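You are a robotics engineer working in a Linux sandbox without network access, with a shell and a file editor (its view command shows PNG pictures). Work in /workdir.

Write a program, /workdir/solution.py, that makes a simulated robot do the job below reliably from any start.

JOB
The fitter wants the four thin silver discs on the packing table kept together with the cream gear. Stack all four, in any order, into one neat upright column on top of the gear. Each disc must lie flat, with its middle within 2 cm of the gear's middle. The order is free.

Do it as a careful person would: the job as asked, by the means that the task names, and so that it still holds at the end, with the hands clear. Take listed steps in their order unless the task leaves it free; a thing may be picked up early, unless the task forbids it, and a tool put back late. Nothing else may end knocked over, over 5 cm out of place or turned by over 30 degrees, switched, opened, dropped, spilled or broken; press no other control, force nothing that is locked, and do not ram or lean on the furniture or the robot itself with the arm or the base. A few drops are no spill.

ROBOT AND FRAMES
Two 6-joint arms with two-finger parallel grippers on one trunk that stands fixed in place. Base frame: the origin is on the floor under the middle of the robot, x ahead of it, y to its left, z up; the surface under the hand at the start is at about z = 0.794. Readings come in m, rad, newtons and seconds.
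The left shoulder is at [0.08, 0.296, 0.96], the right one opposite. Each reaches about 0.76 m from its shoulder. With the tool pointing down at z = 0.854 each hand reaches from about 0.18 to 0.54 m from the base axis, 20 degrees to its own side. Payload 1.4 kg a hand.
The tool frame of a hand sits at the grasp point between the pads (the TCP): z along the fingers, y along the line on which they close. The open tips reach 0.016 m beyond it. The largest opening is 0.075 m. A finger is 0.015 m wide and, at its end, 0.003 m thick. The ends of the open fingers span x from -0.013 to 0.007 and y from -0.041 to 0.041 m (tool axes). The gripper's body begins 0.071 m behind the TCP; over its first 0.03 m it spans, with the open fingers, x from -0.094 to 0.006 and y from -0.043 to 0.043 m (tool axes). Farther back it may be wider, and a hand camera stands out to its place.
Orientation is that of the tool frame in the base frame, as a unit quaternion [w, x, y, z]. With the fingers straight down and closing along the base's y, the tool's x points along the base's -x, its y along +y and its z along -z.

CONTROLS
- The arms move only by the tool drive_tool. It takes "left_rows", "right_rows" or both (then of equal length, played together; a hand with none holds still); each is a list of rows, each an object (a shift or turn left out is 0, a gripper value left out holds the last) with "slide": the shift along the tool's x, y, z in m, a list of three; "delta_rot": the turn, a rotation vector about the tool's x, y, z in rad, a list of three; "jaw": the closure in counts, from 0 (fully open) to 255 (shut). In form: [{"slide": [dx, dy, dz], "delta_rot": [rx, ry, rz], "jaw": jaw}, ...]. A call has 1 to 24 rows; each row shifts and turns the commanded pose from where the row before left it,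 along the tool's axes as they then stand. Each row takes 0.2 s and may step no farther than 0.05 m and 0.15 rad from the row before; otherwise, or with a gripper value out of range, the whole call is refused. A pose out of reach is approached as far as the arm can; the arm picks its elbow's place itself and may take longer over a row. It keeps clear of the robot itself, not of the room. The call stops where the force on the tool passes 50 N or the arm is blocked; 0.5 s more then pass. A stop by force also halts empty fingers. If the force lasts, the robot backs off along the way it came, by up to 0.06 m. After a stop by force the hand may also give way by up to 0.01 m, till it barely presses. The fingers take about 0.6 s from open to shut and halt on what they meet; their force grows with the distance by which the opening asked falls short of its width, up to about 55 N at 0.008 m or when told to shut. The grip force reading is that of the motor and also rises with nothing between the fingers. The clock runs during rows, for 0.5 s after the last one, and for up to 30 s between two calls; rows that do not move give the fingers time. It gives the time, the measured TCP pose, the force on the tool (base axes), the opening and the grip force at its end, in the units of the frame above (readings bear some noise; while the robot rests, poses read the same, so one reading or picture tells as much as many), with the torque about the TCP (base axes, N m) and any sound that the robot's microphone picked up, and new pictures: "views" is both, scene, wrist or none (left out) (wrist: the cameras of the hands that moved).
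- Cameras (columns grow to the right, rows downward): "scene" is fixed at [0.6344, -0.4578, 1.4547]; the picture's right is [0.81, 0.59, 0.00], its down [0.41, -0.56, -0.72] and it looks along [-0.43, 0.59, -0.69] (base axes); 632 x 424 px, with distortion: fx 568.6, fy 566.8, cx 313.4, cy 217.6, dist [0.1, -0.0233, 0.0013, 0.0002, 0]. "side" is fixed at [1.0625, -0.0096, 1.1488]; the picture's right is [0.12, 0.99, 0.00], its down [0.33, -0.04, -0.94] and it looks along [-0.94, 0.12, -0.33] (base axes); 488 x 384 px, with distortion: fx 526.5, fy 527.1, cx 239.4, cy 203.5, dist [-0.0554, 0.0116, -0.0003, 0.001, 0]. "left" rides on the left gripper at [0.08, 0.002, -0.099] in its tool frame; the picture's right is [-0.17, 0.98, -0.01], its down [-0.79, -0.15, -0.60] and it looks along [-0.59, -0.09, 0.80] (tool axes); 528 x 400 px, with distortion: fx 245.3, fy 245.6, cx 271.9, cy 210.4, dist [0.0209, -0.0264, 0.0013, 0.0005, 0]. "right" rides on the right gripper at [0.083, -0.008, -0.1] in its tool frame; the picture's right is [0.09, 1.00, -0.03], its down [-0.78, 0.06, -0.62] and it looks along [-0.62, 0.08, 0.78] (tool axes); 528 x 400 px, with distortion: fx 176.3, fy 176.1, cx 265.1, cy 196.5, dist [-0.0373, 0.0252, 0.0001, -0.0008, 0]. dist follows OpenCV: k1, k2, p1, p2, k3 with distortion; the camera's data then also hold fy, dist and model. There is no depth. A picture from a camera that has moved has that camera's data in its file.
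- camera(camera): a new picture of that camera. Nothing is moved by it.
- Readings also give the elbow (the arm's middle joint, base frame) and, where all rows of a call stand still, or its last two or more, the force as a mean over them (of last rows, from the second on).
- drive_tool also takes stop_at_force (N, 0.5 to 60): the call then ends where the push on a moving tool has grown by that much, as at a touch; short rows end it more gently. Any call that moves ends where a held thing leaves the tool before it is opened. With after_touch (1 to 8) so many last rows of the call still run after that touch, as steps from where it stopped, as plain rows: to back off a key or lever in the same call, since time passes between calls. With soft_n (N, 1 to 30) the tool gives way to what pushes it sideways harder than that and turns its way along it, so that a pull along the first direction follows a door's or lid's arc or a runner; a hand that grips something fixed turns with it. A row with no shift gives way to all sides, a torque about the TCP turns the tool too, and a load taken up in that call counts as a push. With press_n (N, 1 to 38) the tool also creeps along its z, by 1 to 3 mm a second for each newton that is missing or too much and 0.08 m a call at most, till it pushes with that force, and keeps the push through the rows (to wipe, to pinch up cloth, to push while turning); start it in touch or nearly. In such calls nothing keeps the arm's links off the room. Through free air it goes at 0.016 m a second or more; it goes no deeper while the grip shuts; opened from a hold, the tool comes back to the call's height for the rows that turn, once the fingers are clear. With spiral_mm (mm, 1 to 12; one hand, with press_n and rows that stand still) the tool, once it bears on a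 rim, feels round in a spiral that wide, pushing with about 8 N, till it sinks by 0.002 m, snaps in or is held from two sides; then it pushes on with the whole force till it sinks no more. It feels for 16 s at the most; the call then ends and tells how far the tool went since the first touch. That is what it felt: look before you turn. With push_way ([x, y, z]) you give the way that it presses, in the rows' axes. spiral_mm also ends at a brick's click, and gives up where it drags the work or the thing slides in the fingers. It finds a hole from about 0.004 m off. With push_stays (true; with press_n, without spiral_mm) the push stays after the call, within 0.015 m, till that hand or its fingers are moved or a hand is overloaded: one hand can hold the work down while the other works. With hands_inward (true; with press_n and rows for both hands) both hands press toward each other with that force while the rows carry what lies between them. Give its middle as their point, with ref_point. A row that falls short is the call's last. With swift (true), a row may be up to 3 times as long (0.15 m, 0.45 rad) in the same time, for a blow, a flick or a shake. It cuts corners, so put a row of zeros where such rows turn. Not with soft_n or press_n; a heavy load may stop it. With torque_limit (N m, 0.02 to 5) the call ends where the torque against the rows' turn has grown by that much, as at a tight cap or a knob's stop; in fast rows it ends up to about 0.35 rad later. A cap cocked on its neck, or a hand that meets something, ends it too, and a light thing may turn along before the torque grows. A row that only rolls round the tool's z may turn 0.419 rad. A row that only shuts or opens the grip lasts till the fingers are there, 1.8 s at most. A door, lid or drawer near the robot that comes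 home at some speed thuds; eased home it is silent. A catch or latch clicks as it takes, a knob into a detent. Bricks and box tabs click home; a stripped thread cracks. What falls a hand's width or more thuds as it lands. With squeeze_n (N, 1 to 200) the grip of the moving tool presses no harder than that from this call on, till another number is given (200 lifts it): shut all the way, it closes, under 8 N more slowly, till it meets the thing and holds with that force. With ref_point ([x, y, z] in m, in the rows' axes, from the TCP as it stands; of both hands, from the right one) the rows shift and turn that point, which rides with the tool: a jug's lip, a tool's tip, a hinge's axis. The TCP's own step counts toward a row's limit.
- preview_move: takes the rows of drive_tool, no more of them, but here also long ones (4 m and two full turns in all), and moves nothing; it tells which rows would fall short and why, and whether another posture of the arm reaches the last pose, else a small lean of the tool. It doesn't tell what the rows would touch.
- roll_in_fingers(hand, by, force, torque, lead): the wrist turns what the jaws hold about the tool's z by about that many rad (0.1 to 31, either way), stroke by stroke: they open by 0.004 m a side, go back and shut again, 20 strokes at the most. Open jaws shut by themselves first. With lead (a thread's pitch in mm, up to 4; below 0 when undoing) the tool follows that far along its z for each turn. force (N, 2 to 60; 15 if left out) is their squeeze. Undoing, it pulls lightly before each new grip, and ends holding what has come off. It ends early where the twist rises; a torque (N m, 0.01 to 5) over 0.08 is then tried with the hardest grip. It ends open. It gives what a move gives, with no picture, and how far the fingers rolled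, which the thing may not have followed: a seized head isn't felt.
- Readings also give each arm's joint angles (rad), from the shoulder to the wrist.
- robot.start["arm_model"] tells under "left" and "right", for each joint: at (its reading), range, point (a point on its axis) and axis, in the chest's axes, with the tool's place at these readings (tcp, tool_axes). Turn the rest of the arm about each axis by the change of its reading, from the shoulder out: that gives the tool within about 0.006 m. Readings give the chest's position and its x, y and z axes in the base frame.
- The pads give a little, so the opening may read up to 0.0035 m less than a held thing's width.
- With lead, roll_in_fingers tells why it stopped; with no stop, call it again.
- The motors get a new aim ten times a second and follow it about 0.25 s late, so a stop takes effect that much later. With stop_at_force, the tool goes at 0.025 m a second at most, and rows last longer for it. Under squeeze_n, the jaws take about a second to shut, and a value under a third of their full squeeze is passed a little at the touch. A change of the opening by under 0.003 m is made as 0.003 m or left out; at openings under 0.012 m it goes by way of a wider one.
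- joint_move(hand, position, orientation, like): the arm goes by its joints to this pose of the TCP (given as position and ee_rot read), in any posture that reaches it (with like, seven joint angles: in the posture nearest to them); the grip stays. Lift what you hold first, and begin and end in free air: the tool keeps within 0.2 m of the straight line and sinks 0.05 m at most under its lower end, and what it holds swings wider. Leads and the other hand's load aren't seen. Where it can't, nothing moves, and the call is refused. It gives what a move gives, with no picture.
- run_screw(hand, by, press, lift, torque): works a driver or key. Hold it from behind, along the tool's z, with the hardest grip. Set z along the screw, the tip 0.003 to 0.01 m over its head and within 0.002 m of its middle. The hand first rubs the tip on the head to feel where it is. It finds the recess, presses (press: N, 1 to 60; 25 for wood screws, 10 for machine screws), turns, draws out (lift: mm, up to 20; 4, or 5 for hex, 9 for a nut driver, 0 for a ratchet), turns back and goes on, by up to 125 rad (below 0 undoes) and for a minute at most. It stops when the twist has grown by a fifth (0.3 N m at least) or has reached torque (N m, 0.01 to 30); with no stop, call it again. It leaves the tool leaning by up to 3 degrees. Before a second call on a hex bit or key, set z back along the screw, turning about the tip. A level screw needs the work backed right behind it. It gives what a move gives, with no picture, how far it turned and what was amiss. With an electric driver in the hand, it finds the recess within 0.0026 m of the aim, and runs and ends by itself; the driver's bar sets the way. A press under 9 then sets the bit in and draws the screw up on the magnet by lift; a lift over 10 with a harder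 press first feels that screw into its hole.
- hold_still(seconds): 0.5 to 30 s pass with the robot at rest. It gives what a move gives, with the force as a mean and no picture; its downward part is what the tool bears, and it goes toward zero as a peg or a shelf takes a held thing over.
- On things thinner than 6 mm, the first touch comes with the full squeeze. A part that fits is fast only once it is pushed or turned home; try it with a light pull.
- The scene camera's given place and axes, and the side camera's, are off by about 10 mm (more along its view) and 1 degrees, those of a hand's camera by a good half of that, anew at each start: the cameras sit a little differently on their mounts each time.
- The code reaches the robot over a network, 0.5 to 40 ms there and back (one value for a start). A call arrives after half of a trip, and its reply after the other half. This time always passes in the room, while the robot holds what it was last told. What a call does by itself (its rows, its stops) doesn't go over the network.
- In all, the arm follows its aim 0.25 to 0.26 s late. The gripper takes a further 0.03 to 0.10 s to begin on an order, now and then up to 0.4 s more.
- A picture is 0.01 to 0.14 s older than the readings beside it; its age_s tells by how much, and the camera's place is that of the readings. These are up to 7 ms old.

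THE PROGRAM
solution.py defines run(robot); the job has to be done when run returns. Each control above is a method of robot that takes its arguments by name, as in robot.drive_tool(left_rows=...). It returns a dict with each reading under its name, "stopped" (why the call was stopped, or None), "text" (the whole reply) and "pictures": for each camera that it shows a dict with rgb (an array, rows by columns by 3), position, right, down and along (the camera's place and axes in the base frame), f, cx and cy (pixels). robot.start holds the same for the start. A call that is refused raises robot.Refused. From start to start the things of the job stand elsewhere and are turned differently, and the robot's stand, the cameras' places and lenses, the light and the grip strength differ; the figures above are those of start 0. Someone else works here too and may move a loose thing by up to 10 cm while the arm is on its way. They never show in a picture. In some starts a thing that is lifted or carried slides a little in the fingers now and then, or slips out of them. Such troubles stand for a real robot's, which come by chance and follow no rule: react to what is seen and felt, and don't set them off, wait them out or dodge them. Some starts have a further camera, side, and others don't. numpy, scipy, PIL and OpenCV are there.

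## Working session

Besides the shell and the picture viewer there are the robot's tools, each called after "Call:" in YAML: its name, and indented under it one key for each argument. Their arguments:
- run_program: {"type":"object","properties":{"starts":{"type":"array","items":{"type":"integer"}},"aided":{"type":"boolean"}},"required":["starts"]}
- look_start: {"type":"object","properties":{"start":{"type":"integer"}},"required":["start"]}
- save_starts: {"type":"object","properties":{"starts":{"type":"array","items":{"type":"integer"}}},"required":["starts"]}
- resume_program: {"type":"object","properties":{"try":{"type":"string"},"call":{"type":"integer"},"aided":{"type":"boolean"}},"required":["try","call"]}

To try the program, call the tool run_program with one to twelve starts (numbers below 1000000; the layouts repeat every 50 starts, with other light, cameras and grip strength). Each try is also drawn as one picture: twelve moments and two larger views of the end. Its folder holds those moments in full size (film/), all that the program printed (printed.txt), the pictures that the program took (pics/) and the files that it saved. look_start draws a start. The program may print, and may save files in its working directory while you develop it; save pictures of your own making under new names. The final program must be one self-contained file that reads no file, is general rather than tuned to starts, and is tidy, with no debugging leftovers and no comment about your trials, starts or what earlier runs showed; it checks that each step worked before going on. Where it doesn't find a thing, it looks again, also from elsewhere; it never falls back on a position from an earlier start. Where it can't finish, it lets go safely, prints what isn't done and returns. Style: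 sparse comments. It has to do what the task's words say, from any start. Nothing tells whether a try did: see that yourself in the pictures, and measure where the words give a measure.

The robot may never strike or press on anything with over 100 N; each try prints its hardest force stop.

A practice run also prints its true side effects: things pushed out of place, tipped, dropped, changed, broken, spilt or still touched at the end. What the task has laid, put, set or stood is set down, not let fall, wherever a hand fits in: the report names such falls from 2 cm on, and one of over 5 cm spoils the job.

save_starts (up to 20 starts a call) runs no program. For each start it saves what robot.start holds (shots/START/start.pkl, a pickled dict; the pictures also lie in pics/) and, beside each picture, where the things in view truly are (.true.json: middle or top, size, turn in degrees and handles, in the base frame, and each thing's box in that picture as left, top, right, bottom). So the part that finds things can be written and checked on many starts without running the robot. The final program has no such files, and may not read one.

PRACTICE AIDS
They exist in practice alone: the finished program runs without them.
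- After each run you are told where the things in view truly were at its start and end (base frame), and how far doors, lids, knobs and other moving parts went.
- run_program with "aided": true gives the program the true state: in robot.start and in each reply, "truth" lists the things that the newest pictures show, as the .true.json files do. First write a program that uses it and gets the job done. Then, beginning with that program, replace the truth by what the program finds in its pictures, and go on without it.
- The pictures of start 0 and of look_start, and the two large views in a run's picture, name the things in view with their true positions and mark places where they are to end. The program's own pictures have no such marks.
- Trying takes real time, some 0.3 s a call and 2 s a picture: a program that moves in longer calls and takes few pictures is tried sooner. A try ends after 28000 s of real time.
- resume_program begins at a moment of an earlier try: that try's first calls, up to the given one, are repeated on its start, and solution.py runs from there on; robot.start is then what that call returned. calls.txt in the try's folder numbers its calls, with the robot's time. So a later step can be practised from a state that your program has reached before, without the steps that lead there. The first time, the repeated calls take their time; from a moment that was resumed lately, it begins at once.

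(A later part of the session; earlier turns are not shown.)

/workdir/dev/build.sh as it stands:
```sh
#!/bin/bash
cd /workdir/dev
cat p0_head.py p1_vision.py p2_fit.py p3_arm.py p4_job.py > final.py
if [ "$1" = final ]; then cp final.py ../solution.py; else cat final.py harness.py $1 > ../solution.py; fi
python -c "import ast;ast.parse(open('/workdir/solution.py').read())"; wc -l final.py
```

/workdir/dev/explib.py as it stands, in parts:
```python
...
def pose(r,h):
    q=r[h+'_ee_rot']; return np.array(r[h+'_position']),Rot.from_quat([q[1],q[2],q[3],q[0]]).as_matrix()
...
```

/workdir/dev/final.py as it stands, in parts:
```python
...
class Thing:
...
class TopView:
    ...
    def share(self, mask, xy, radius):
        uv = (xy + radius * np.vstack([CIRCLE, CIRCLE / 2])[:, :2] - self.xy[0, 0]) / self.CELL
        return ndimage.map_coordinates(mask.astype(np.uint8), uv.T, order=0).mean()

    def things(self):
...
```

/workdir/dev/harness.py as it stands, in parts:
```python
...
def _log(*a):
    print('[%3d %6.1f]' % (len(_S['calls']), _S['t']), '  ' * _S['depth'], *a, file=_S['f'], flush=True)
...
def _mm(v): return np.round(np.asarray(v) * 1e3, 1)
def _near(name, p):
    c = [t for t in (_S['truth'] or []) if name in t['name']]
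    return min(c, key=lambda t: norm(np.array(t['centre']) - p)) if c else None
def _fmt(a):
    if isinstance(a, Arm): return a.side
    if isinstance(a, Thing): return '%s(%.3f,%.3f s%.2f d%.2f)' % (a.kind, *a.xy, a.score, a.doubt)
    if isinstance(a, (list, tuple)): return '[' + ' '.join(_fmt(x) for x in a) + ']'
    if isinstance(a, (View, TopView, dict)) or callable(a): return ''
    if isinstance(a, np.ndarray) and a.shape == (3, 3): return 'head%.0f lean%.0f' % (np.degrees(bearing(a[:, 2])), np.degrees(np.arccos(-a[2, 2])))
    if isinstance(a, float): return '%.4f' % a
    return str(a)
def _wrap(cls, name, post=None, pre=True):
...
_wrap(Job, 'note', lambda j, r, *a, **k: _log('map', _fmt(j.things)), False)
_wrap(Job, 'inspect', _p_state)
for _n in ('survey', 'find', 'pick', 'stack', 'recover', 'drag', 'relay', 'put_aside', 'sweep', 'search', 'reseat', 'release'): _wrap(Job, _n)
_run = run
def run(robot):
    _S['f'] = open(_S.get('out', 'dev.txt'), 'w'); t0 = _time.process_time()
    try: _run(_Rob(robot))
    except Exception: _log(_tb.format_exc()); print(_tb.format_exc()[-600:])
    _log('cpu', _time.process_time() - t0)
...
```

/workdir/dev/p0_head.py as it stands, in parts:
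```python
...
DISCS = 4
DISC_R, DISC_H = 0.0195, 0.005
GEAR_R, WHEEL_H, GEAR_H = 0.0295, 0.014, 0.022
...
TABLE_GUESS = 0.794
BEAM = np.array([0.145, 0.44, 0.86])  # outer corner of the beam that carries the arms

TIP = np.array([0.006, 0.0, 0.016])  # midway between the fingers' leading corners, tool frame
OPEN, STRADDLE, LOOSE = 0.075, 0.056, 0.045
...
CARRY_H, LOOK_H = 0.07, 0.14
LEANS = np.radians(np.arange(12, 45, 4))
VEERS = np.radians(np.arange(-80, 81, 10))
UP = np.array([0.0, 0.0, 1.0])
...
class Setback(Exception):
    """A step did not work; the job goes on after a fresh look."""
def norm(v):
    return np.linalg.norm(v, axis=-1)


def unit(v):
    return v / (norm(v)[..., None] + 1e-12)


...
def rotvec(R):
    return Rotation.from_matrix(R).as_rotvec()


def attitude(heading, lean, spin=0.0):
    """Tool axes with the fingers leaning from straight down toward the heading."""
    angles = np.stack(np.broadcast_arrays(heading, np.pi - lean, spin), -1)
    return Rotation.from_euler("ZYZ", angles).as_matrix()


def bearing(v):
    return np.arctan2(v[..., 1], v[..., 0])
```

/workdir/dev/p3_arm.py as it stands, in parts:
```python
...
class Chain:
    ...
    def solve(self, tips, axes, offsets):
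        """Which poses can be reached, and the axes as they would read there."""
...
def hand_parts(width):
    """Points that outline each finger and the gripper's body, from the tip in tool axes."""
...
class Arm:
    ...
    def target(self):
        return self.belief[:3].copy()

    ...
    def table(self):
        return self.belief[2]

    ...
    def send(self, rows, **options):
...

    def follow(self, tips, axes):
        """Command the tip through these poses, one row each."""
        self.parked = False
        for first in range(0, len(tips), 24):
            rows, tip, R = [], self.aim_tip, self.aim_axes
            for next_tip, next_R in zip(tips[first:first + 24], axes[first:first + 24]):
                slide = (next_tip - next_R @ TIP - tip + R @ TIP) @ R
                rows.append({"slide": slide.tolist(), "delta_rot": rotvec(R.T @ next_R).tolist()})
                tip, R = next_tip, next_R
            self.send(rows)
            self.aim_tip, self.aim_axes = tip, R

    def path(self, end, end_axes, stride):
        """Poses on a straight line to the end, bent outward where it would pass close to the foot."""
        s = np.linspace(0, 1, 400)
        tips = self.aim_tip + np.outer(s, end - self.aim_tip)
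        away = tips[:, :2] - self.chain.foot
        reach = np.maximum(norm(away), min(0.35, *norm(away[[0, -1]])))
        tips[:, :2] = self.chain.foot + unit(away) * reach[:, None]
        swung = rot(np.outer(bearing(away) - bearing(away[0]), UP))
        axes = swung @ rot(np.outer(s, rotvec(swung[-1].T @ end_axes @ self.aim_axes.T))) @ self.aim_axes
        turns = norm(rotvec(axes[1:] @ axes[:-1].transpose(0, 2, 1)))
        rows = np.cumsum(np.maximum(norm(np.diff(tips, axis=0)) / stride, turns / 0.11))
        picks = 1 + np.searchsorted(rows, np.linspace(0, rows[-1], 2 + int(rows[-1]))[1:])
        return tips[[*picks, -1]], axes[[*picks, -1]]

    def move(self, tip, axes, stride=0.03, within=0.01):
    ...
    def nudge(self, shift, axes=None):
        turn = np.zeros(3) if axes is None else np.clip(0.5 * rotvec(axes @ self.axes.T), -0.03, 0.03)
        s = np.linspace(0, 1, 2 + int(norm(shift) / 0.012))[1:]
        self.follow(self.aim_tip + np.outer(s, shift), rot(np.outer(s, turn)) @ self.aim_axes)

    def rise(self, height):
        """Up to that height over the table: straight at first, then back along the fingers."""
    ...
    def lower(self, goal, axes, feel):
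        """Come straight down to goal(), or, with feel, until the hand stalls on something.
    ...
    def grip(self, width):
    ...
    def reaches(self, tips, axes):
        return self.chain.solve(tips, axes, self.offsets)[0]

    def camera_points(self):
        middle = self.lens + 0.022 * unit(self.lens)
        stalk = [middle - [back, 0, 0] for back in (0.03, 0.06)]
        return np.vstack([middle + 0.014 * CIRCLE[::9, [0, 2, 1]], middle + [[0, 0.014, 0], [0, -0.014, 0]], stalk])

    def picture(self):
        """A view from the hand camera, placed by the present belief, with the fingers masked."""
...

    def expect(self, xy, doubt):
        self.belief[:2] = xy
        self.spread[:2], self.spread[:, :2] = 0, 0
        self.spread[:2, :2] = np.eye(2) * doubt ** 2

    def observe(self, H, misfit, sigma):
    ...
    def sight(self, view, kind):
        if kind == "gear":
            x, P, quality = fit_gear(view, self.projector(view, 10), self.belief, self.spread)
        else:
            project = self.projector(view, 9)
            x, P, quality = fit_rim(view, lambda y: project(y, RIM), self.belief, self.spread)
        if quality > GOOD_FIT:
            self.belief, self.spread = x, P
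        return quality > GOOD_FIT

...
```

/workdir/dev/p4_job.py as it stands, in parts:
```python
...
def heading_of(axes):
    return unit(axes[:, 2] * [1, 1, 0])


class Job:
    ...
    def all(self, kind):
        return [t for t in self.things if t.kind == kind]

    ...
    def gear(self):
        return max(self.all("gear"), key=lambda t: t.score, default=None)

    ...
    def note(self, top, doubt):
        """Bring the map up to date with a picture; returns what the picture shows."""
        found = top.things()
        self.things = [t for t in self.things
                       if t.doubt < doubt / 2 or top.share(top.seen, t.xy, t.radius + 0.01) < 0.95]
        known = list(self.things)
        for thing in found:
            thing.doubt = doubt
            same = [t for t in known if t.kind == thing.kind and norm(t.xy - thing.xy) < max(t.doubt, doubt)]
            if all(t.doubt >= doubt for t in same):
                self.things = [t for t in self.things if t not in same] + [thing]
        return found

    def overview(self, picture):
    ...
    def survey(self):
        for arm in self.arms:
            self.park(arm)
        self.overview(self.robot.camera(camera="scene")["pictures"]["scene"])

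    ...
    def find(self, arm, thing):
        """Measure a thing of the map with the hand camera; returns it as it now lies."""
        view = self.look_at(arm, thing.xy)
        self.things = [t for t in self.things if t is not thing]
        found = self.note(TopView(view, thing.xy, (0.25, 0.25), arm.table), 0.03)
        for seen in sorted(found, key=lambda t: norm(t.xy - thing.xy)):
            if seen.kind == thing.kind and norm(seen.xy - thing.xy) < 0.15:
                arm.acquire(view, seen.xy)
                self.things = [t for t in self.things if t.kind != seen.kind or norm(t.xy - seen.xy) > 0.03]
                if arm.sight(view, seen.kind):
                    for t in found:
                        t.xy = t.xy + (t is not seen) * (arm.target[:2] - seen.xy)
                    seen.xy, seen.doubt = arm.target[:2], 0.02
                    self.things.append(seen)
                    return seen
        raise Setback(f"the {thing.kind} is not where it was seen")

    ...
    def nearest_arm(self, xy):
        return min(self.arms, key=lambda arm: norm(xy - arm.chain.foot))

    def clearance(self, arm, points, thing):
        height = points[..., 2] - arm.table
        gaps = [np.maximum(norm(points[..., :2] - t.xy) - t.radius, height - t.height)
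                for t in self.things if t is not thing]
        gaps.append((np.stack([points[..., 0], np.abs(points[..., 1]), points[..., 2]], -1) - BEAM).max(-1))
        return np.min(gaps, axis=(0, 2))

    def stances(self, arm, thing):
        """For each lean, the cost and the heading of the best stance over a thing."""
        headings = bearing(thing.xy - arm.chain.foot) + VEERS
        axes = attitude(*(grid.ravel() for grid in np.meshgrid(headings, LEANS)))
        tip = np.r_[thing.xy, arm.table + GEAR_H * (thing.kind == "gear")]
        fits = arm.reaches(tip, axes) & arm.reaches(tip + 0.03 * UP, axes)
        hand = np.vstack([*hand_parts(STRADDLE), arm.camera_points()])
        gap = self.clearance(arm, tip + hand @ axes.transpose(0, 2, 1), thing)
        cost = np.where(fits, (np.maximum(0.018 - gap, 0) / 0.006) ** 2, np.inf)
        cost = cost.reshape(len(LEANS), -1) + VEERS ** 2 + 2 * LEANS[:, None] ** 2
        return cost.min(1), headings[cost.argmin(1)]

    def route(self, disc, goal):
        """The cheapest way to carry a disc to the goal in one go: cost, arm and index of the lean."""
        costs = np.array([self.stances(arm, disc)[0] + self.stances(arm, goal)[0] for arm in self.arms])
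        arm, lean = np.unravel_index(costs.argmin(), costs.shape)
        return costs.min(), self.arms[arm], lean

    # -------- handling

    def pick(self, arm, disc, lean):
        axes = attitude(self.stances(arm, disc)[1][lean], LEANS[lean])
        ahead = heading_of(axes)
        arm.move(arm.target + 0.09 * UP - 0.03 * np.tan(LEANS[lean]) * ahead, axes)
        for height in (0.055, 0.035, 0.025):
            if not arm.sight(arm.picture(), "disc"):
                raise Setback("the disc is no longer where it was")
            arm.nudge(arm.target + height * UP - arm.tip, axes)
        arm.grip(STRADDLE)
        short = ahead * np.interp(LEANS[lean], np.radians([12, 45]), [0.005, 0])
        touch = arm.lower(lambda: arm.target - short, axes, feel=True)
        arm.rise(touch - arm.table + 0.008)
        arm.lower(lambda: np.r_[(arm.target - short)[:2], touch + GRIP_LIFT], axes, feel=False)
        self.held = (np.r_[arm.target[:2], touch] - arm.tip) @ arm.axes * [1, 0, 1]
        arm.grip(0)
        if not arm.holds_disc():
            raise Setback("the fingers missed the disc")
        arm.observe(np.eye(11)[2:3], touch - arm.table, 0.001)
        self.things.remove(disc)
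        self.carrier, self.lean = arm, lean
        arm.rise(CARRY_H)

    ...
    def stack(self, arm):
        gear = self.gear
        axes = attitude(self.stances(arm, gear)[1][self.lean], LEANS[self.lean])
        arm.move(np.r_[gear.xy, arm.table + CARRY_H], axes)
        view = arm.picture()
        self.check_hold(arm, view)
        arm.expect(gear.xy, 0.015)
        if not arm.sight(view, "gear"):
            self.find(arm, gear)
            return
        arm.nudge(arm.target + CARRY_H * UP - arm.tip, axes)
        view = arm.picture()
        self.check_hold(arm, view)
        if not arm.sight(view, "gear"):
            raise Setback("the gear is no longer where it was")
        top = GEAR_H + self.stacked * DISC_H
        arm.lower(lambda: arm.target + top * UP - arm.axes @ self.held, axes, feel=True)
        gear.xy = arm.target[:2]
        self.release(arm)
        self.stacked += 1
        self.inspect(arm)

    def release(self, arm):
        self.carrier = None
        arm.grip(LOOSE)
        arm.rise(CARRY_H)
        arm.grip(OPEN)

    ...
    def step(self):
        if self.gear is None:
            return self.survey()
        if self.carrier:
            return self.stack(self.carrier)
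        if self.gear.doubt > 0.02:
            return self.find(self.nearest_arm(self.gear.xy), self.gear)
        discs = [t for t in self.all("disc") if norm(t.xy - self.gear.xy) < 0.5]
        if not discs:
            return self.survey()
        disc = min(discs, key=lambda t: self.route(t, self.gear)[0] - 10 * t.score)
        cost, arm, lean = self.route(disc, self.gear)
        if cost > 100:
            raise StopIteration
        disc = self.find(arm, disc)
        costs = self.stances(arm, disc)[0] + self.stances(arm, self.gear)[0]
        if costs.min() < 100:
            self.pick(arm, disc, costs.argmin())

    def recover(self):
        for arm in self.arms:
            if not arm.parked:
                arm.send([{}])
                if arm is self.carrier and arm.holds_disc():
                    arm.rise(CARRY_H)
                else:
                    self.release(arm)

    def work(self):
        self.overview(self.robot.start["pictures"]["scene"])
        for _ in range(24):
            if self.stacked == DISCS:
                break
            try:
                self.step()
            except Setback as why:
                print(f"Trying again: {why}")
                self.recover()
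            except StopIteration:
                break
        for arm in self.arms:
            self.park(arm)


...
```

```bash
cd /workdir/dev && python - <<'EOF'
s=open('p3_arm.py').read()
a=s.index('    def follow(self'); b=s.index('    def path(')
s=s[:a]+'''    def rows(self, tips, axes):
        rows, tip, R = [], self.aim_tip, self.aim_axes
        for next_tip, next_R in zip(tips, axes):
            slide = (next_tip - next_R @ TIP - tip + R @ TIP) @ R
            rows.append({"slide": slide.tolist(), "delta_rot": rotvec(R.T @ next_R).tolist()})
            tip, R = next_tip, next_R
        return rows

    def follow(self, tips, axes):
        """Command the tip through these poses, one row each."""
        self.parked = False
        for first in range(0, len(tips), 24):
            part = slice(first, first + 24)
            self.send(self.rows(tips[part], axes[part]))
            self.aim_tip, self.aim_axes = tips[part][-1], axes[part][-1]

    def may_descend(self, tip, axes):
        """Whether the robot itself leaves room to come down to this pose."""
        read = self.chain.solve(tip, axes, self.offsets)[1][0]
        rows = self.rows([tip + 0.04 * UP, tip - 0.025 * UP], [read, read])
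        reply = self.robot.preview_move(**{f"{self.side}_rows": rows})
        return not any("fall short" in key for key in reply)

'''+s[b:]
s=s.replace('''    def expect(self, xy, doubt):
        self.belief[:2] = xy
        self.spread[:2], self.spread[:, :2] = 0, 0
        self.spread[:2, :2] = np.eye(2) * doubt ** 2
''','''    def expect(self, values, doubt, states=(0, 1)):
        for i, value in zip(states, values):
            self.spread[i], self.spread[:, i] = 0, 0
            self.belief[i], self.spread[i, i] = value, doubt ** 2
''')
s=s.replace('''        if kind == "gear":
''','''        if kind == "gear":
            self.expect([0.02], 0.04, states=[10])
''')
open('p3_arm.py','w').write(s)
s=open('p0_head.py').read()
s=s.replace("[0.145, 0.44, 0.86]","[0.16, 0.45, 0.86]")
s=s.replace("VEERS =","RELAY_COST, DRAG_COST = 3.0, 6.0\nVEERS =")
open('p0_head.py','w').write(s)

s=open('p4_job.py').read()
a=s.index('    def stances(self'); b=s.index('        ahead = heading_of(axes)')
s=s[:a]+'''    def stances(self, arm, thing):
        """The cost and the tool axes of each lean and heading with the fingers at a thing."""
        axes = attitude(*(grid.ravel() for grid in np.meshgrid(bearing(thing.xy - arm.chain.foot) + VEERS, LEANS)))
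        tip = np.r_[thing.xy, arm.table + GEAR_H * (thing.kind == "gear")]
        fits = arm.reaches(tip, axes) & arm.reaches(tip + 0.03 * UP, axes)
        hand = np.vstack([*hand_parts(STRADDLE), arm.camera_points()])
        gap = self.clearance(arm, tip + hand @ axes.transpose(0, 2, 1), thing)
        cost = np.where(fits & (gap > 0), (np.maximum(0.018 - gap, 0) / 0.006) ** 2, np.inf)
        cost = cost.reshape(len(LEANS), -1) + VEERS ** 2 + 2 * LEANS[:, None] ** 2
        return cost + norm(thing.xy - arm.chain.foot), axes.reshape(*cost.shape, 3, 3)

    def costs(self, arm, thing):
        return self.stances(arm, thing)[0].min(1)

    def stance(self, arm, thing, lean):
        cost, axes = (table[lean] for table in self.stances(arm, thing))
        tip = np.r_[thing.xy, arm.table + GEAR_H * (thing.kind == "gear")]
        for i in np.argsort(cost):
            if np.isfinite(cost[i]) and arm.may_descend(tip, axes[i]):
                return axes[i]
        raise Setback(f"the hand finds no room at the {thing.kind}")

    def plan(self, arms, discs):
        """The cheapest next move: cost, arm, disc and lean; no lean means dragging the disc nearer."""
        placing = {arm: self.costs(arm, self.gear) for arm in self.arms}
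        least = np.min(list(placing.values()))
        plans = []
        for arm in arms:
            for disc in discs:
                costs = self.costs(arm, disc) + np.minimum(placing[arm], least + RELAY_COST)
                plans.append((costs.min(), arm, disc, costs.argmin()))
                reach = norm(disc.xy - arm.chain.foot)
                if 0.6 < reach < 0.82:
                    plans.append((least + DRAG_COST + reach, arm, disc, None))
        return min(plans, key=lambda plan: plan[0])

    # -------- handling

    def drag(self, arm, disc):
        """Draw a far disc nearer with a fingertip on its top; the hand lies on its side to reach it."""
        away = unit(disc.xy - arm.chain.foot)
        ahead, heading = np.r_[away, 0], bearing(away)
        for height in (0.09, 0.06):
            arm.move(arm.target + height * UP - 0.075 * ahead, attitude(heading, LEANS[-1]))
            if not arm.sight(arm.picture(), "disc"):
                raise Setback("the disc is no longer where it was")
        arm.grip(0)
        axes = attitude(heading, np.radians(50), np.pi / 2)
        arm.move(arm.target + 0.09 * UP - 0.075 * ahead, axes)
        arm.move(arm.target + 0.04 * UP - 0.01 * ahead, axes)
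        arm.picture()
        arm.lower(lambda: arm.target + DISC_H * UP - 0.003 * ahead, axes, feel=True)
        arm.nudge(-0.014 * UP)
        arm.picture()
        for _ in range(5):
            arm.nudge(-0.02 * ahead)
            arm.picture()
        disc.xy, disc.doubt = arm.tip[:2], 0.03
        arm.rise(CARRY_H)
        arm.grip(OPEN)

    def put_aside(self, arm):
        """Set the held disc down where it can be taken again with a grip that suits the gear."""
        way = self.gear.xy - arm.tip[:2]
        across = unit(way[::-1] * [1, -1])
        spots = [Thing("disc", arm.tip[:2] + s * way + side * across, DISC_R, DISC_H, doubt=0.03)
                 for side in (0, 0.05, -0.05, 0.1, -0.1) for s in np.linspace(0.2, 1, 5)]
        spots = [spot for spot in spots if all(norm(spot.xy - t.xy) > t.radius + 0.06 for t in self.things)]
        spots = [spot for spot in spots if self.costs(arm, spot)[self.lean] < RELAY_COST]
        if not spots:
            raise Setback("there is no free place to set the disc down")
        spot = self.plan(self.arms, spots)[2]
        axes = self.stance(arm, spot, self.lean)
        arm.move(np.r_[spot.xy, arm.table + CARRY_H], axes)
        arm.lower(lambda: np.r_[spot.xy, arm.table], axes, feel=True)
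        self.things.append(spot)
        self.release(arm)

    def pick(self, arm, disc, lean):
        axes = self.stance(arm, disc, lean)
'''+s[b:]
s=s.replace("axes = attitude(self.stances(arm, gear)[1][self.lean], LEANS[self.lean])","axes = self.stance(arm, gear, self.lean)")
s=s.replace("        gear.xy = arm.target[:2]\n","        gear.xy, gear.doubt = arm.target[:2], 0.01\n")
s=s.replace("seen.xy, seen.doubt = arm.target[:2], 0.02","seen.xy, seen.doubt = arm.target[:2], 0.01")
a=s.index('        if self.carrier:\n'); b=s.index('    def recover(')
s=s[:a]+'''        if self.carrier:
            least = min(self.costs(arm, self.gear).min() for arm in self.arms)
            if self.costs(self.carrier, self.gear)[self.lean] > least + RELAY_COST + 1:
                return self.put_aside(self.carrier)
            return self.stack(self.carrier)
        if self.gear.doubt > 0.03:
            return self.find(self.nearest_arm(self.gear.xy), self.gear)
        discs = [t for t in self.all("disc") if norm(t.xy - self.gear.xy) < 0.5]
        discs = sorted(discs, key=lambda t: -t.score)[:DISCS - self.stacked]
        if not discs:
            return self.survey()
        _, arm, disc, _ = self.plan(self.arms, discs)
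        seen = self.find(arm, disc)
        settled = disc.doubt <= seen.doubt and norm(seen.xy - disc.xy) < 0.04
        cost, best, _, lean = self.plan([arm] if settled else self.arms, [seen])
        if best is not arm:
            mine, _, _, lean = self.plan([arm], [seen])
            if mine > cost + 0.5:
                return
        if not np.isfinite(cost):
            raise Setback("no hand can get at a disc")
        if lean is None:
            return self.drag(arm, seen)
        self.pick(arm, seen, lean)

'''+s[b:]
s=s.replace('''        self.things = [t for t in self.things
                       if t.doubt < doubt / 2 or top.share(top.seen, t.xy, t.radius + 0.01) < 0.95]
        known = list(self.things)
        for thing in found:
            thing.doubt = doubt
            same = [t for t in known if t.kind == thing.kind and norm(t.xy - thing.xy) < max(t.doubt, doubt)]
            if all(t.doubt >= doubt for t in same):
                self.things = [t for t in self.things if t not in same] + [thing]
        return found
''','''        old, self.things = self.things, []
        for thing in found:
            thing.doubt = doubt
            same = [t for t in old if t.kind == thing.kind and norm(t.xy - thing.xy) < min(t.doubt + doubt, 0.06)]
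            match = min(same, key=lambda t: norm(t.xy - thing.xy), default=thing)
            self.things.append(match if match.doubt < doubt else thing)
            old = [t for t in old if t is not match]
        self.things += [t for t in old if top.share(top.seen, t.xy, t.radius + 0.01) < 0.95
                        or top.share(top.table, t.xy, t.radius) < 0.5]
        return found
''')
s=s.replace('''            except StopIteration:
                break
''','')
open('p4_job.py','w').write(s)
s=open('harness.py').read()
s=s.replace("_wrap(Job, 'inspect', _p_state)","""_wrap(Job, 'inspect', _p_state)
_wrap(Job, 'plan', lambda j, r, *a: _log('plan', _fmt(list(r))), False)
_wrap(Job, 'stance', lambda j, r, *a: _log('stance', _fmt(r)), False)
def _p_pic(a, r):
    if a.width < 0.01:
        t = _near('disc', a.tip); _log('pic tip', a.tip, 'aim-tip', _mm(a.aim_tip - a.tip), t and t['centre'], t and t['tilt'])
_wrap(Arm, 'picture', _p_pic, False)""")
open('harness.py','w').write(s)
EOF
./build.sh
```

```text
903 final.py
```

Call:
run_program:
  starts: [1,2,3,8,15,22]
  aided: true

```text
start 1: the program ran to its end; ended at 796 s after 810 calls; force stops 0; side effects: none; picture: runs/008_start1/film.png
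truly, at the start (base frame, m): tension disc middle [0.441, 0.231, 0.794], turned 128.0 degrees; nylon change gear middle [0.595, 0.136, 0.802], turned 32.0 degrees; tension disc middle [0.51, 0.059, 0.794], turned -30.0 degrees; tension disc middle [0.611, 0.329, 0.794], turned 106.0 degrees; tension disc middle [0.696, -0.003, 0.794], turned 67.0 degrees
truly, at the end (base frame, m): tension disc middle [0.601, 0.134, 0.826], turned 134.0 degrees; nylon change gear middle [0.597, 0.135, 0.802], turned 32.0 degrees; tension disc middle [0.593, 0.139, 0.816], turned -17.0 degrees; tension disc middle [0.601, 0.133, 0.821], turned 87.0 degrees; tension disc middle [0.592, 0.055, 0.794], turned -24.0 degrees
Trying again: stopped in row 7 (left hand): the held thing left the tool; the commanded pose is now the measured one
Trying again: the gear is no longer where it was
Trying again: the fingers missed the disc
Trying again: stopped in row 1 (right hand): the held thing left the tool; the commanded pose is now the measured one
Trying again: the fingers missed the disc
Trying again: the fingers missed the disc
Trying again: the fingers missed the disc
Trying again: the fingers missed the disc
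Trying again: the fingers missed the disc
Trying again: the fingers missed the disc
Trying again: the fingers missed the disc
Trying again: the fingers missed the disc
Trying again: the fingers missed the disc
Trying again: the fingers missed the disc

start 2: the program ran to its end; ended at 344 s after 348 calls; force stops 0; side effects: none; picture: runs/008_start2/film.png
truly, at the start (base frame, m): tension disc middle [0.522, 0.163, 0.8], turned 86.0 degrees; nylon change gear middle [0.467, -0.074, 0.809], turned -58.0 degrees; tension disc middle [0.352, -0.308, 0.8], turned -106.0 degrees; tension disc middle [0.697, 0.042, 0.8], turned 159.0 degrees; tension disc middle [0.524, -0.32, 0.8], turned 166.0 degrees; wax ring middle [0.627, -0.102, 0.817], turned -97.0 degrees
truly, at the end (base frame, m): tension disc middle [0.473, -0.077, 0.832], turned 55.0 degrees; nylon change gear middle [0.467, -0.074, 0.809], turned -58.0 degrees; tension disc middle [0.465, -0.074, 0.822], turned -75.0 degrees; tension disc middle [0.465, -0.071, 0.837], turned 138.0 degrees; tension disc middle [0.466, -0.076, 0.827], turned -159.0 degrees
Trying again: the disc is no longer where it was
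Trying again: the fingers missed the disc
Trying again: left hand out of reach, approached as far as the arm can

start 3: the program ran to its end; ended at 309 s after 314 calls; force stops 0; side effects: none; picture: runs/008_start3/film.png
truly, at the start (base frame, m): tension disc middle [0.22, -0.639, 0.79], turned 152.0 degrees; nylon change gear middle [0.228, -0.847, 0.799], turned -29.0 degrees; tension disc middle [0.058, -0.795, 0.79], turned 97.0 degrees; tension disc middle [0.406, -0.784, 0.79], turned -91.0 degrees; tension disc middle [0.085, -0.901, 0.79], turned -169.0 degrees; wax ring middle [0.215, -0.928, 0.807], turned 180.0 degrees
truly, at the end (base frame, m): tension disc middle [0.23, -0.852, 0.812], turned 138.0 degrees; nylon change gear middle [0.228, -0.847, 0.799], turned -29.0 degrees; tension disc middle [0.231, -0.844, 0.817], turned 106.0 degrees; tension disc middle [0.228, -0.849, 0.827], turned -102.0 degrees; tension disc middle [0.231, -0.848, 0.822], turned -154.0 degrees
Trying again: the disc is no longer where it was
Trying again: the fingers missed the disc

start 8: the program ran to its end; ended at 446 s after 454 calls; force stops 0; side effects: none; picture: runs/008_start8/film.png
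truly, at the start (base frame, m): tension disc middle [0.5, -0.283, 0.79], turned 64.0 degrees; nylon change gear middle [0.54, -0.471, 0.799], turned 12.0 degrees; tension disc middle [0.486, -0.613, 0.79], turned 12.0 degrees; tension disc middle [0.744, -0.422, 0.79], turned 154.0 degrees; tension disc middle [0.645, -0.478, 0.79], turned -46.0 degrees
truly, at the end (base frame, m): tension disc middle [0.486, -0.455, 0.79], turned 29.0 degrees; nylon change gear middle [0.54, -0.472, 0.799], turned 12.0 degrees; tension disc middle [0.407, -0.399, 0.79], turned 57.0 degrees; tension disc middle [0.624, -0.506, 0.79], turned 65.0 degrees; tension disc middle [0.351, -0.421, 0.79], turned -25.0 degrees
Trying again: the disc is no longer where it was
Trying again: the fingers missed the disc
Trying again: the fingers missed the disc
Trying again: the fingers missed the disc
Trying again: the fingers missed the disc

start 15: the program ran to its end; ended at 462 s after 472 calls; force stops 0; side effects: none; picture: runs/008_start15/film.png
truly, at the start (base frame, m): tension disc middle [0.416, 0.187, 0.797], turned -8.0 degrees; nylon change gear middle [0.561, 0.117, 0.806], turned 123.0 degrees; tension disc middle [0.439, -0.232, 0.797], turned 88.0 degrees; tension disc middle [0.484, 0.121, 0.797], turned 80.0 degrees; tension disc middle [0.465, -0.158, 0.797], turned 34.0 degrees; wax ring middle [0.657, 0.039, 0.803], turned -86.0 degrees
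truly, at the end (base frame, m): tension disc middle [0.557, 0.121, 0.819], turned -22.0 degrees; nylon change gear middle [0.561, 0.117, 0.806], turned 123.0 degrees; tension disc middle [0.565, 0.119, 0.829], turned 128.0 degrees; tension disc middle [0.562, 0.119, 0.834], turned 69.0 degrees; tension disc middle [0.566, 0.118, 0.824], turned 72.0 degrees
Trying again: stopped in row 7 (left hand): the held thing left the tool; the commanded pose is now the measured one
Trying again: the fingers missed the disc
Trying again: the fingers missed the disc
Trying again: stopped in row 3 (left hand): the held thing left the tool; the commanded pose is now the measured one

start 22: the program ran to its end; ended at 516 s after 510 calls; force stops 0; side effects: none; picture: runs/008_start22/film.png
truly, at the start (base frame, m): tension disc middle [0.527, -0.283, 0.786], turned -59.0 degrees; nylon change gear middle [0.514, -0.458, 0.795], turned -14.0 degrees; tension disc middle [0.297, -0.54, 0.786], turned 23.0 degrees; tension disc middle [0.75, -0.481, 0.786], turned -76.0 degrees; tension disc middle [0.458, -0.59, 0.786], turned -100.0 degrees; wax ring middle [0.602, -0.612, 0.792], turned -135.0 degrees
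truly, at the end (base frame, m): tension disc middle [0.51, -0.457, 0.813], turned -80.0 degrees; nylon change gear middle [0.514, -0.458, 0.795], turned -14.0 degrees; tension disc middle [0.509, -0.456, 0.808], turned 38.0 degrees; tension disc middle [0.516, -0.461, 0.823], turned -80.0 degrees; tension disc middle [0.51, -0.456, 0.818], turned -78.0 degrees
Trying again: the fingers missed the disc
Trying again: the fingers missed the disc
Trying again: the fingers missed the disc
Trying again: the fingers missed the disc
Trying again: the fingers missed the disc
Trying again: the fingers missed the disc
```

```bash
cd /workdir/runs; grep -v -E "map |plan |recover|release|grip 0.0[4-7]" 008_start8/dev.txt | cut -c1-200 | sed 's/  */ /g' | head -90
```

```text
[ 0 0.0] find right gear(0.568,-0.470 s1.00 d0.06) 
[ 3 7.8] sight right gear True q0.94 tgt [ 0.5429 -0.4682 0.7988] sd [10. 6.3 8.7] h 140.1 tgt-true [ 2.9 2.8 10.8] rot [0.2 0.4 0. ] sc [0. 0.023] lens 1
[ 3 7.8] find right disc(0.516,-0.280 s0.40 d0.03) 
[ 5 11.0] sight right disc True q0.91 tgt [ 0.5012 -0.2772 0.7974] sd [4.6 4.1 4.3] h 134.9 tgt-true [1.2 5.8 9.4] rot [-0.3 0.3 -0. ] sc [-0.001 0.027] lens 2
[ 5 11.0] pick right disc(0.501,-0.277 s0.59 d0.01) 1 
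[ 6 11.0] stance head3 lean16
[ 8 13.4] sight right disc True q0.96 tgt [ 0.4988 -0.2793 0.795 ] sd [2.1 1.4 3. ] h 88.7 tgt-true [-1.2 3.7 7. ] rot [-1.1 1.2 -0.2] sc [0.003 0.033] lens 3
[ 10 15.4] sight right disc True q0.87 tgt [ 0.4982 -0.2814 0.7934] sd [1.7 1. 2.5] h 68.7 tgt-true [-1.8 1.6 5.4] rot [-1.6 1.4 -1.6] sc [0.006 0.039] lens 4
[ 12 17.3] sight right disc True q0.92 tgt [ 0.4981 -0.2828 0.7921] sd [1.5 0.4 1.7] h 34.7 tgt-true [-1.9 0.2 4.1] rot [-2.1 1.3 -1.1] sc [0.01 0.044] lens 5
[ 29 30.7] lowered {'feel': True} level-goal -2.7 tip-goal [ 1.9 0.2 -2.7] level-table -2.7 roterr [ 0.2 -0.5 -0. ]
[ 37 36.8] lowered {'feel': False} level-goal 0.1 tip-goal [-1. 0.3 0.1] level-table -1.3 roterr [-0.1 -0.1 -0.2]
[ 39 39.6] grip 0 -> 0.0383 tip-tgt [-5.4 -0.2 -1.3]
[ 41 42.5] stack right 
[ 42 42.5] stance head-19 lean16
[ 44 45.5] disc_near q0.86 shift [ 2.3 -0.5 0.1] slant [0.2 0.3] true tilt 0
[ 44 45.5] sight right gear True q0.93 tgt [ 0.5411 -0.4761 0.7906] sd [2.1 1.3 2.6] h 78.1 tgt-true [ 1.1 -5.1 2.6] rot [-1.3 2.3 -1.2] sc [0.018 0.061] lens 5
[ 46 47.1] disc_near q0.88 shift [ 0.3 0.3 -0.3] slant [0.2 0.3] true tilt 0
[ 46 47.1] sight right gear True q0.93 tgt [ 0.5406 -0.476 0.7915] sd [1.9 1.1 2.4] h 68.4 tgt-true [ 0.6 -5. 3.5] rot [-1.3 2.3 -1.1] sc [0.017 0.056] lens 5
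[ 61 58.5] lowered {'feel': True} level-goal -0.2 tip-goal [-2.6 0.8 0.9] level-table 23.4 roterr [ 0.1 0.3 -0. ]
[ 64 62.7] inspect right 
[ 65 63.4] sight right gear True q0.93 tgt [ 0.5407 -0.4749 0.7924] sd [2. 1.1 2.3] h 68.0 tgt-true [ 0.7 -3.9 4.4] rot [-1.3 2.3 -1.4] sc [0.017 0.047] lens 6
[ 65 63.4] disc_near q0.95 shift [-3.4 0.7 0.3] slant [ 0.1 -0.1] true tilt 0
[ 65 63.4] COLUMN [([-3.0, 0.0, 2.0], 0)] gear [0.54, -0.471, 0.799] -> None
[ 65 63.4] find right disc(0.489,-0.600 s0.60 d0.03) 
[ 68 68.2] sight right disc True q0.89 tgt [ 0.4843 -0.6193 0.7935] sd [2.8 2.4 2.3] h 135.6 tgt-true [-1.7 -6.3 5.5] rot [-0.1 3.1 -1.5] sc [0.019 0.043] lens 7
[ 68 68.2] pick right disc(0.484,-0.619 s0.51 d0.01) 1 
[ 69 68.2] stance head-37 lean16
[ 71 70.7] sight right disc True q0.95 tgt [ 0.4853 -0.6201 0.7936] sd [1.4 1.3 1.8] h 93.8 tgt-true [-0.7 -7.1 5.6] rot [-0.1 3. -1.3] sc [0.019 0.044] lens 7
[ 73 72.8] sight right disc True q0.94 tgt [ 0.486 -0.6194 0.7933] sd [0.9 0.9 1.4] h 59.4 tgt-true [-0. -6.4 5.3] rot [ 0. 2.8 -1.3] sc [0.019 0.045] lens 7
[ 75 74.8] sight right disc False q0.26 tgt [ 0.4859 -0.6194 0.7933] sd [1.1 1.1 1.6] h 34.3 tgt-true [-77.1 52.6 5.3] rot [ 0. 2.8 -1.3] sc [0.019 0.045] lens 7
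[ 75 74.8] SETBACK the disc is no longer where it was
[ 79 81.2] find right disc(0.484,-0.619 s0.51 d0.01) 
[ 82 84.9] sight right disc True q0.77 tgt [ 0.5629 -0.6851 0.7927] sd [3.7 3.7 2.3] h 136.0 tgt-true [ -0.1 -13.1 4.7] rot [-0.3 2.3 -1.3] sc [0.019 0.044] lens 7
[ 82 84.9] pick right disc(0.563,-0.685 s0.46 d0.01) 7 
[ 83 84.9] stance head-37 lean40
[ 85 87.8] sight right disc True q0.93 tgt [ 0.5611 -0.6789 0.7968] sd [1.5 1.4 1.5] h 94.0 tgt-true [-1.9 -6.9 8.8] rot [ 0.2 2.7 -0.9] sc [0.018 0.045] lens 7
[ 87 90.0] sight right disc True q0.82 tgt [ 0.5625 -0.6787 0.7965] sd [1.1 0.9 1. ] h 52.3 tgt-true [-0.5 -6.7 8.5] rot [ 0.2 2.6 -0.7] sc [0.018 0.045] lens 7
[ 89 91.7] sight right disc True q0.83 tgt [ 0.5635 -0.6782 0.7961] sd [1. 0.9 0.8] h 41.0 tgt-true [ 0.5 -6.2 8.1] rot [ 0.3 2.6 -0.7] sc [0.019 0.046] lens 7
[104 104.0] lowered {'feel': True} level-goal 0.8 tip-goal [ 1. -0.1 1.3] level-table 0.8 roterr [-0.3 -0.3 0.2]
[114 111.6] lowered {'feel': False} level-goal -0.1 tip-goal [-0.9 0.5 -0.1] level-table 2.0 roterr [0.2 0.1 0.1]
[116 114.0] grip 0 -> 0.0394 tip-tgt [-0.3 0.1 1.2]
[118 117.0] stack right 
[119 117.0] stance head-20 lean40
[123 121.9] disc_near q0.90 shift [-0.1 0.1 0.1] slant [0.5 0. ] true tilt 1
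[123 121.9] sight right gear True q0.92 tgt [ 0.5388 -0.4719 0.796 ] sd [2.7 1.2 2.3] h 68.5 tgt-true [-1.2 -0.9 8. ] rot [-0.6 2.4 -0.7] sc [0.018 0.03 ] lens 7
[125 123.5] disc_near q0.88 shift [ 0.4 -0.1 0.1] slant [ 0.1 -0.6] true tilt 1
[125 123.5] sight right gear True q0.90 tgt [ 0.5387 -0.4719 0.7963] sd [2.3 1.1 2. ] h 74.2 tgt-true [-1.3 -0.9 8.3] rot [-0.7 2.3 -0.7] sc [0.018 0.029] lens 7
[142 136.3] lowered {'feel': True} level-goal -3.5 tip-goal [ 2.1 -0.8 -2.9] level-table 24.4 roterr [-0.2 -0.6 0. ]
[145 140.4] inspect right 
[146 141.1] sight right gear True q0.92 tgt [ 0.5387 -0.4721 0.7963] sd [2.3 1.1 1.9] h 66.4 tgt-true [-1.3 -0.1 8.3] rot [-0.8 2.2 -0.6] sc [0.018 0.026] lens 7
[146 141.1] disc_near q0.85 shift [ 2.9 1. -2.8] slant [ 0.3 -0.8] true tilt 0
[146 141.1] COLUMN [([-3.0, 1.0, 2.0], 0), ([-1.0, 3.0, 7.0], 0)] gear [0.54, -0.472, 0.799] -> None
[146 141.1] find right disc(0.641,-0.488 s0.48 d0.03) 
[149 146.1] sight right disc True q0.91 tgt [ 0.6454 -0.479 0.795 ] sd [2.7 2.4 2.5] h 156.2 tgt-true [ 0.4 -1. 7. ] rot [-0.8 2.6 -0.3] sc [0.019 0.027] lens 7
[149 146.1] pick right disc(0.645,-0.479 s0.55 d0.01) 5 
[150 146.1] stance head-17 lean32
[153 149.5] sight right disc True q0.97 tgt [ 0.6453 -0.4786 0.7959] sd [1.3 0.9 1.5] h 86.6 tgt-true [ 0.3 -0.6 7.9] rot [-0.8 2.6 -0.5] sc [0.019 0.027] lens 7
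[155 151.9] sight right disc True q0.95 tgt [ 0.645 -0.4798 0.7952] sd [1. 0.6 1. ] h 59.1 tgt-true [ 0. -1.8 7.2] rot [-0.9 2.9 -0.7] sc [0.019 0.028] lens 7
[157 153.9] sight right disc True q0.86 tgt [ 0.6457 -0.4807 0.7946] sd [1.1 0.5 0.8] h 22.2 tgt-true [ 0.7 -2.7 6.6] rot [-1. 2.8 -0.6] sc [0.019 0.029] lens 7
[166 161.7] lowered {'feel': True} level-goal 1.5 tip-goal [-1.2 0.1 2.6] level-table 1.5 roterr [ 0.2 0.3 -0. ]
[178 170.7] lowered {'feel': False} level-goal 2.5 tip-goal [0.2 0.2 5.7] level-table 5.2 roterr [-0. 0.1 0.3]
[179 173.8] grip 0 -> 0.0 tip-tgt [-0.7 -0. 10.3]
[179 173.8] SETBACK the fingers missed the disc
[183 179.8] find right disc(0.645,-0.479 s0.55 d0.01) 
[187 184.5] sight right disc True q0.89 tgt [ 0.6439 -0.4793 0.7935] sd [2.2 1.9 2.2] h 143.0 tgt-true [-1.1 -1.3 5.5] rot [-1. 2.9 -0.5] sc [0.019 0.029] lens 7
[187 184.5] pick right disc(0.644,-0.479 s0.53 d0.01) 5 
[188 184.5] stance head-17 lean32
[190 187.0] sight right disc True q0.97 tgt [ 0.6448 -0.4793 0.7949] sd [1.3 0.9 1.4] h 91.1 tgt-true [-0.2 -1.3 6.9] rot [-0.9 2.9 -0.6] sc [0.019 0.03 ] lens 7
[192 189.2] sight right disc True q0.96 tgt [ 0.6452 -0.4805 0.7947] sd [1. 0.5 1. ] h 53.4 tgt-true [ 0.2 -2.5 6.7] rot [-1. 2.9 -0.7] sc [0.019 0.031] lens 7
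[194 190.9] sight right disc True q0.92 tgt [ 0.6451 -0.4815 0.794 ] sd [1. 0.4 0.8] h 38.9 tgt-true [ 0.1 -3.5 6. ] rot [-1.1 2.9 -0.6] sc [0.02 0.031] lens 7
[210 203.8] lowered {'feel': True} level-goal -0.5 tip-goal [-0. 0.2 0.4] level-table -0.5 roterr [-0.1 -0.1 0. ]
[215 207.5] lowered {'feel': False} level-goal -1.0 tip-goal [-0.1 -0.4 -1. ] level-table -0.2 roterr [-0.1 -0.1 0. ]
[217 210.4] grip 0 -> 0.0381 tip-tgt [-0.7 -0.2 0.2]
[218 212.3] stack right 
[219 212.3] stance head-20 lean32
[223 216.5] disc_near q0.77 shift [-0.9 1.8 -0.5] slant [-1.6 -1.1] true tilt 1
[223 216.5] sight right gear True q0.92 tgt [ 0.54 -0.4755 0.7935] sd [2. 1.1 2.1] h 67.3 tgt-true [ 0. -3.5 5.5] rot [-1. 2.8 -0.5] sc [0.021 0.049] lens 7
[225 218.1] disc_near q0.74 shift [-0. 1.2 -0.2] slant [-1.5 -1.6] true tilt 1
[225 218.1] sight right gear True q0.92 tgt [ 0.5397 -0.4754 0.7941] sd [1.9 1. 1.9] h 71.1 tgt-true [-0.3 -3.4 6.1] rot [-1. 2.7 -0.6] sc [0.02 0.043] lens 7
[242 230.9] lowered {'feel': True} level-goal -2.3 tip-goal [ 1.9 -1.8 -2.1] level-table 30.6 roterr [-0.2 -0.7 0.1]
[246 235.8] inspect right 
[247 236.5] sight right gear True q0.93 tgt [ 0.5398 -0.4749 0.7943] sd [1.9 1. 2. ] h 75.8 tgt-true [-0.2 -2.9 6.3] rot [-1.1 2.6 -0.5] sc [0.02 0.037] lens 7
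[247 236.5] disc_near q0.88 shift [-2. 1.1 -1.4] slant [-0.5 -1.1] true tilt 0
[247 236.5] COLUMN [([-11.0, 2.0, 2.0], 0), ([-8.0, 9.0, 7.0], 0), ([-4.0, 2.0, 12.0], 0)] gear [0.54, -0.472, 0.799] -> None
[247 236.5] find right disc(0.739,-0.424 s0.53 d0.03) 
[250 241.3] sight right disc True q0.76 tgt [ 0.7516 -0.4234 0.7938] sd [3.1 2.8 2.3] h 156.8 tgt-true [ 7.6 -1.4 5.8] rot [-1.6 1.5 -0.8] sc [0.02 0.039] lens 7
[250 241.3] drag right disc(0.752,-0.423 s0.47 d0.01) 
[253 244.7] sight right disc True q0.81 tgt [ 0.7477 -0.4234 0.7935] sd [2.1 1.8 1.6] h 91.7 tgt-true [ 3.7 -1.4 5.5] rot [-1.5 2. -1. ] sc [0.019 0.042] lens 7
[255 246.6] sight right disc True q0.83 tgt [ 0.7465 -0.4237 0.7938] sd [2. 1.7 1.2] h 58.4 tgt-true [ 2.5 -1.7 5.8] rot [-1.6 2.3 -1. ] sc [0.019 0.043] lens 7
[256 250.7] grip 0 -> 0.0 tip-tgt [-70.9 13.1 57.6]
```

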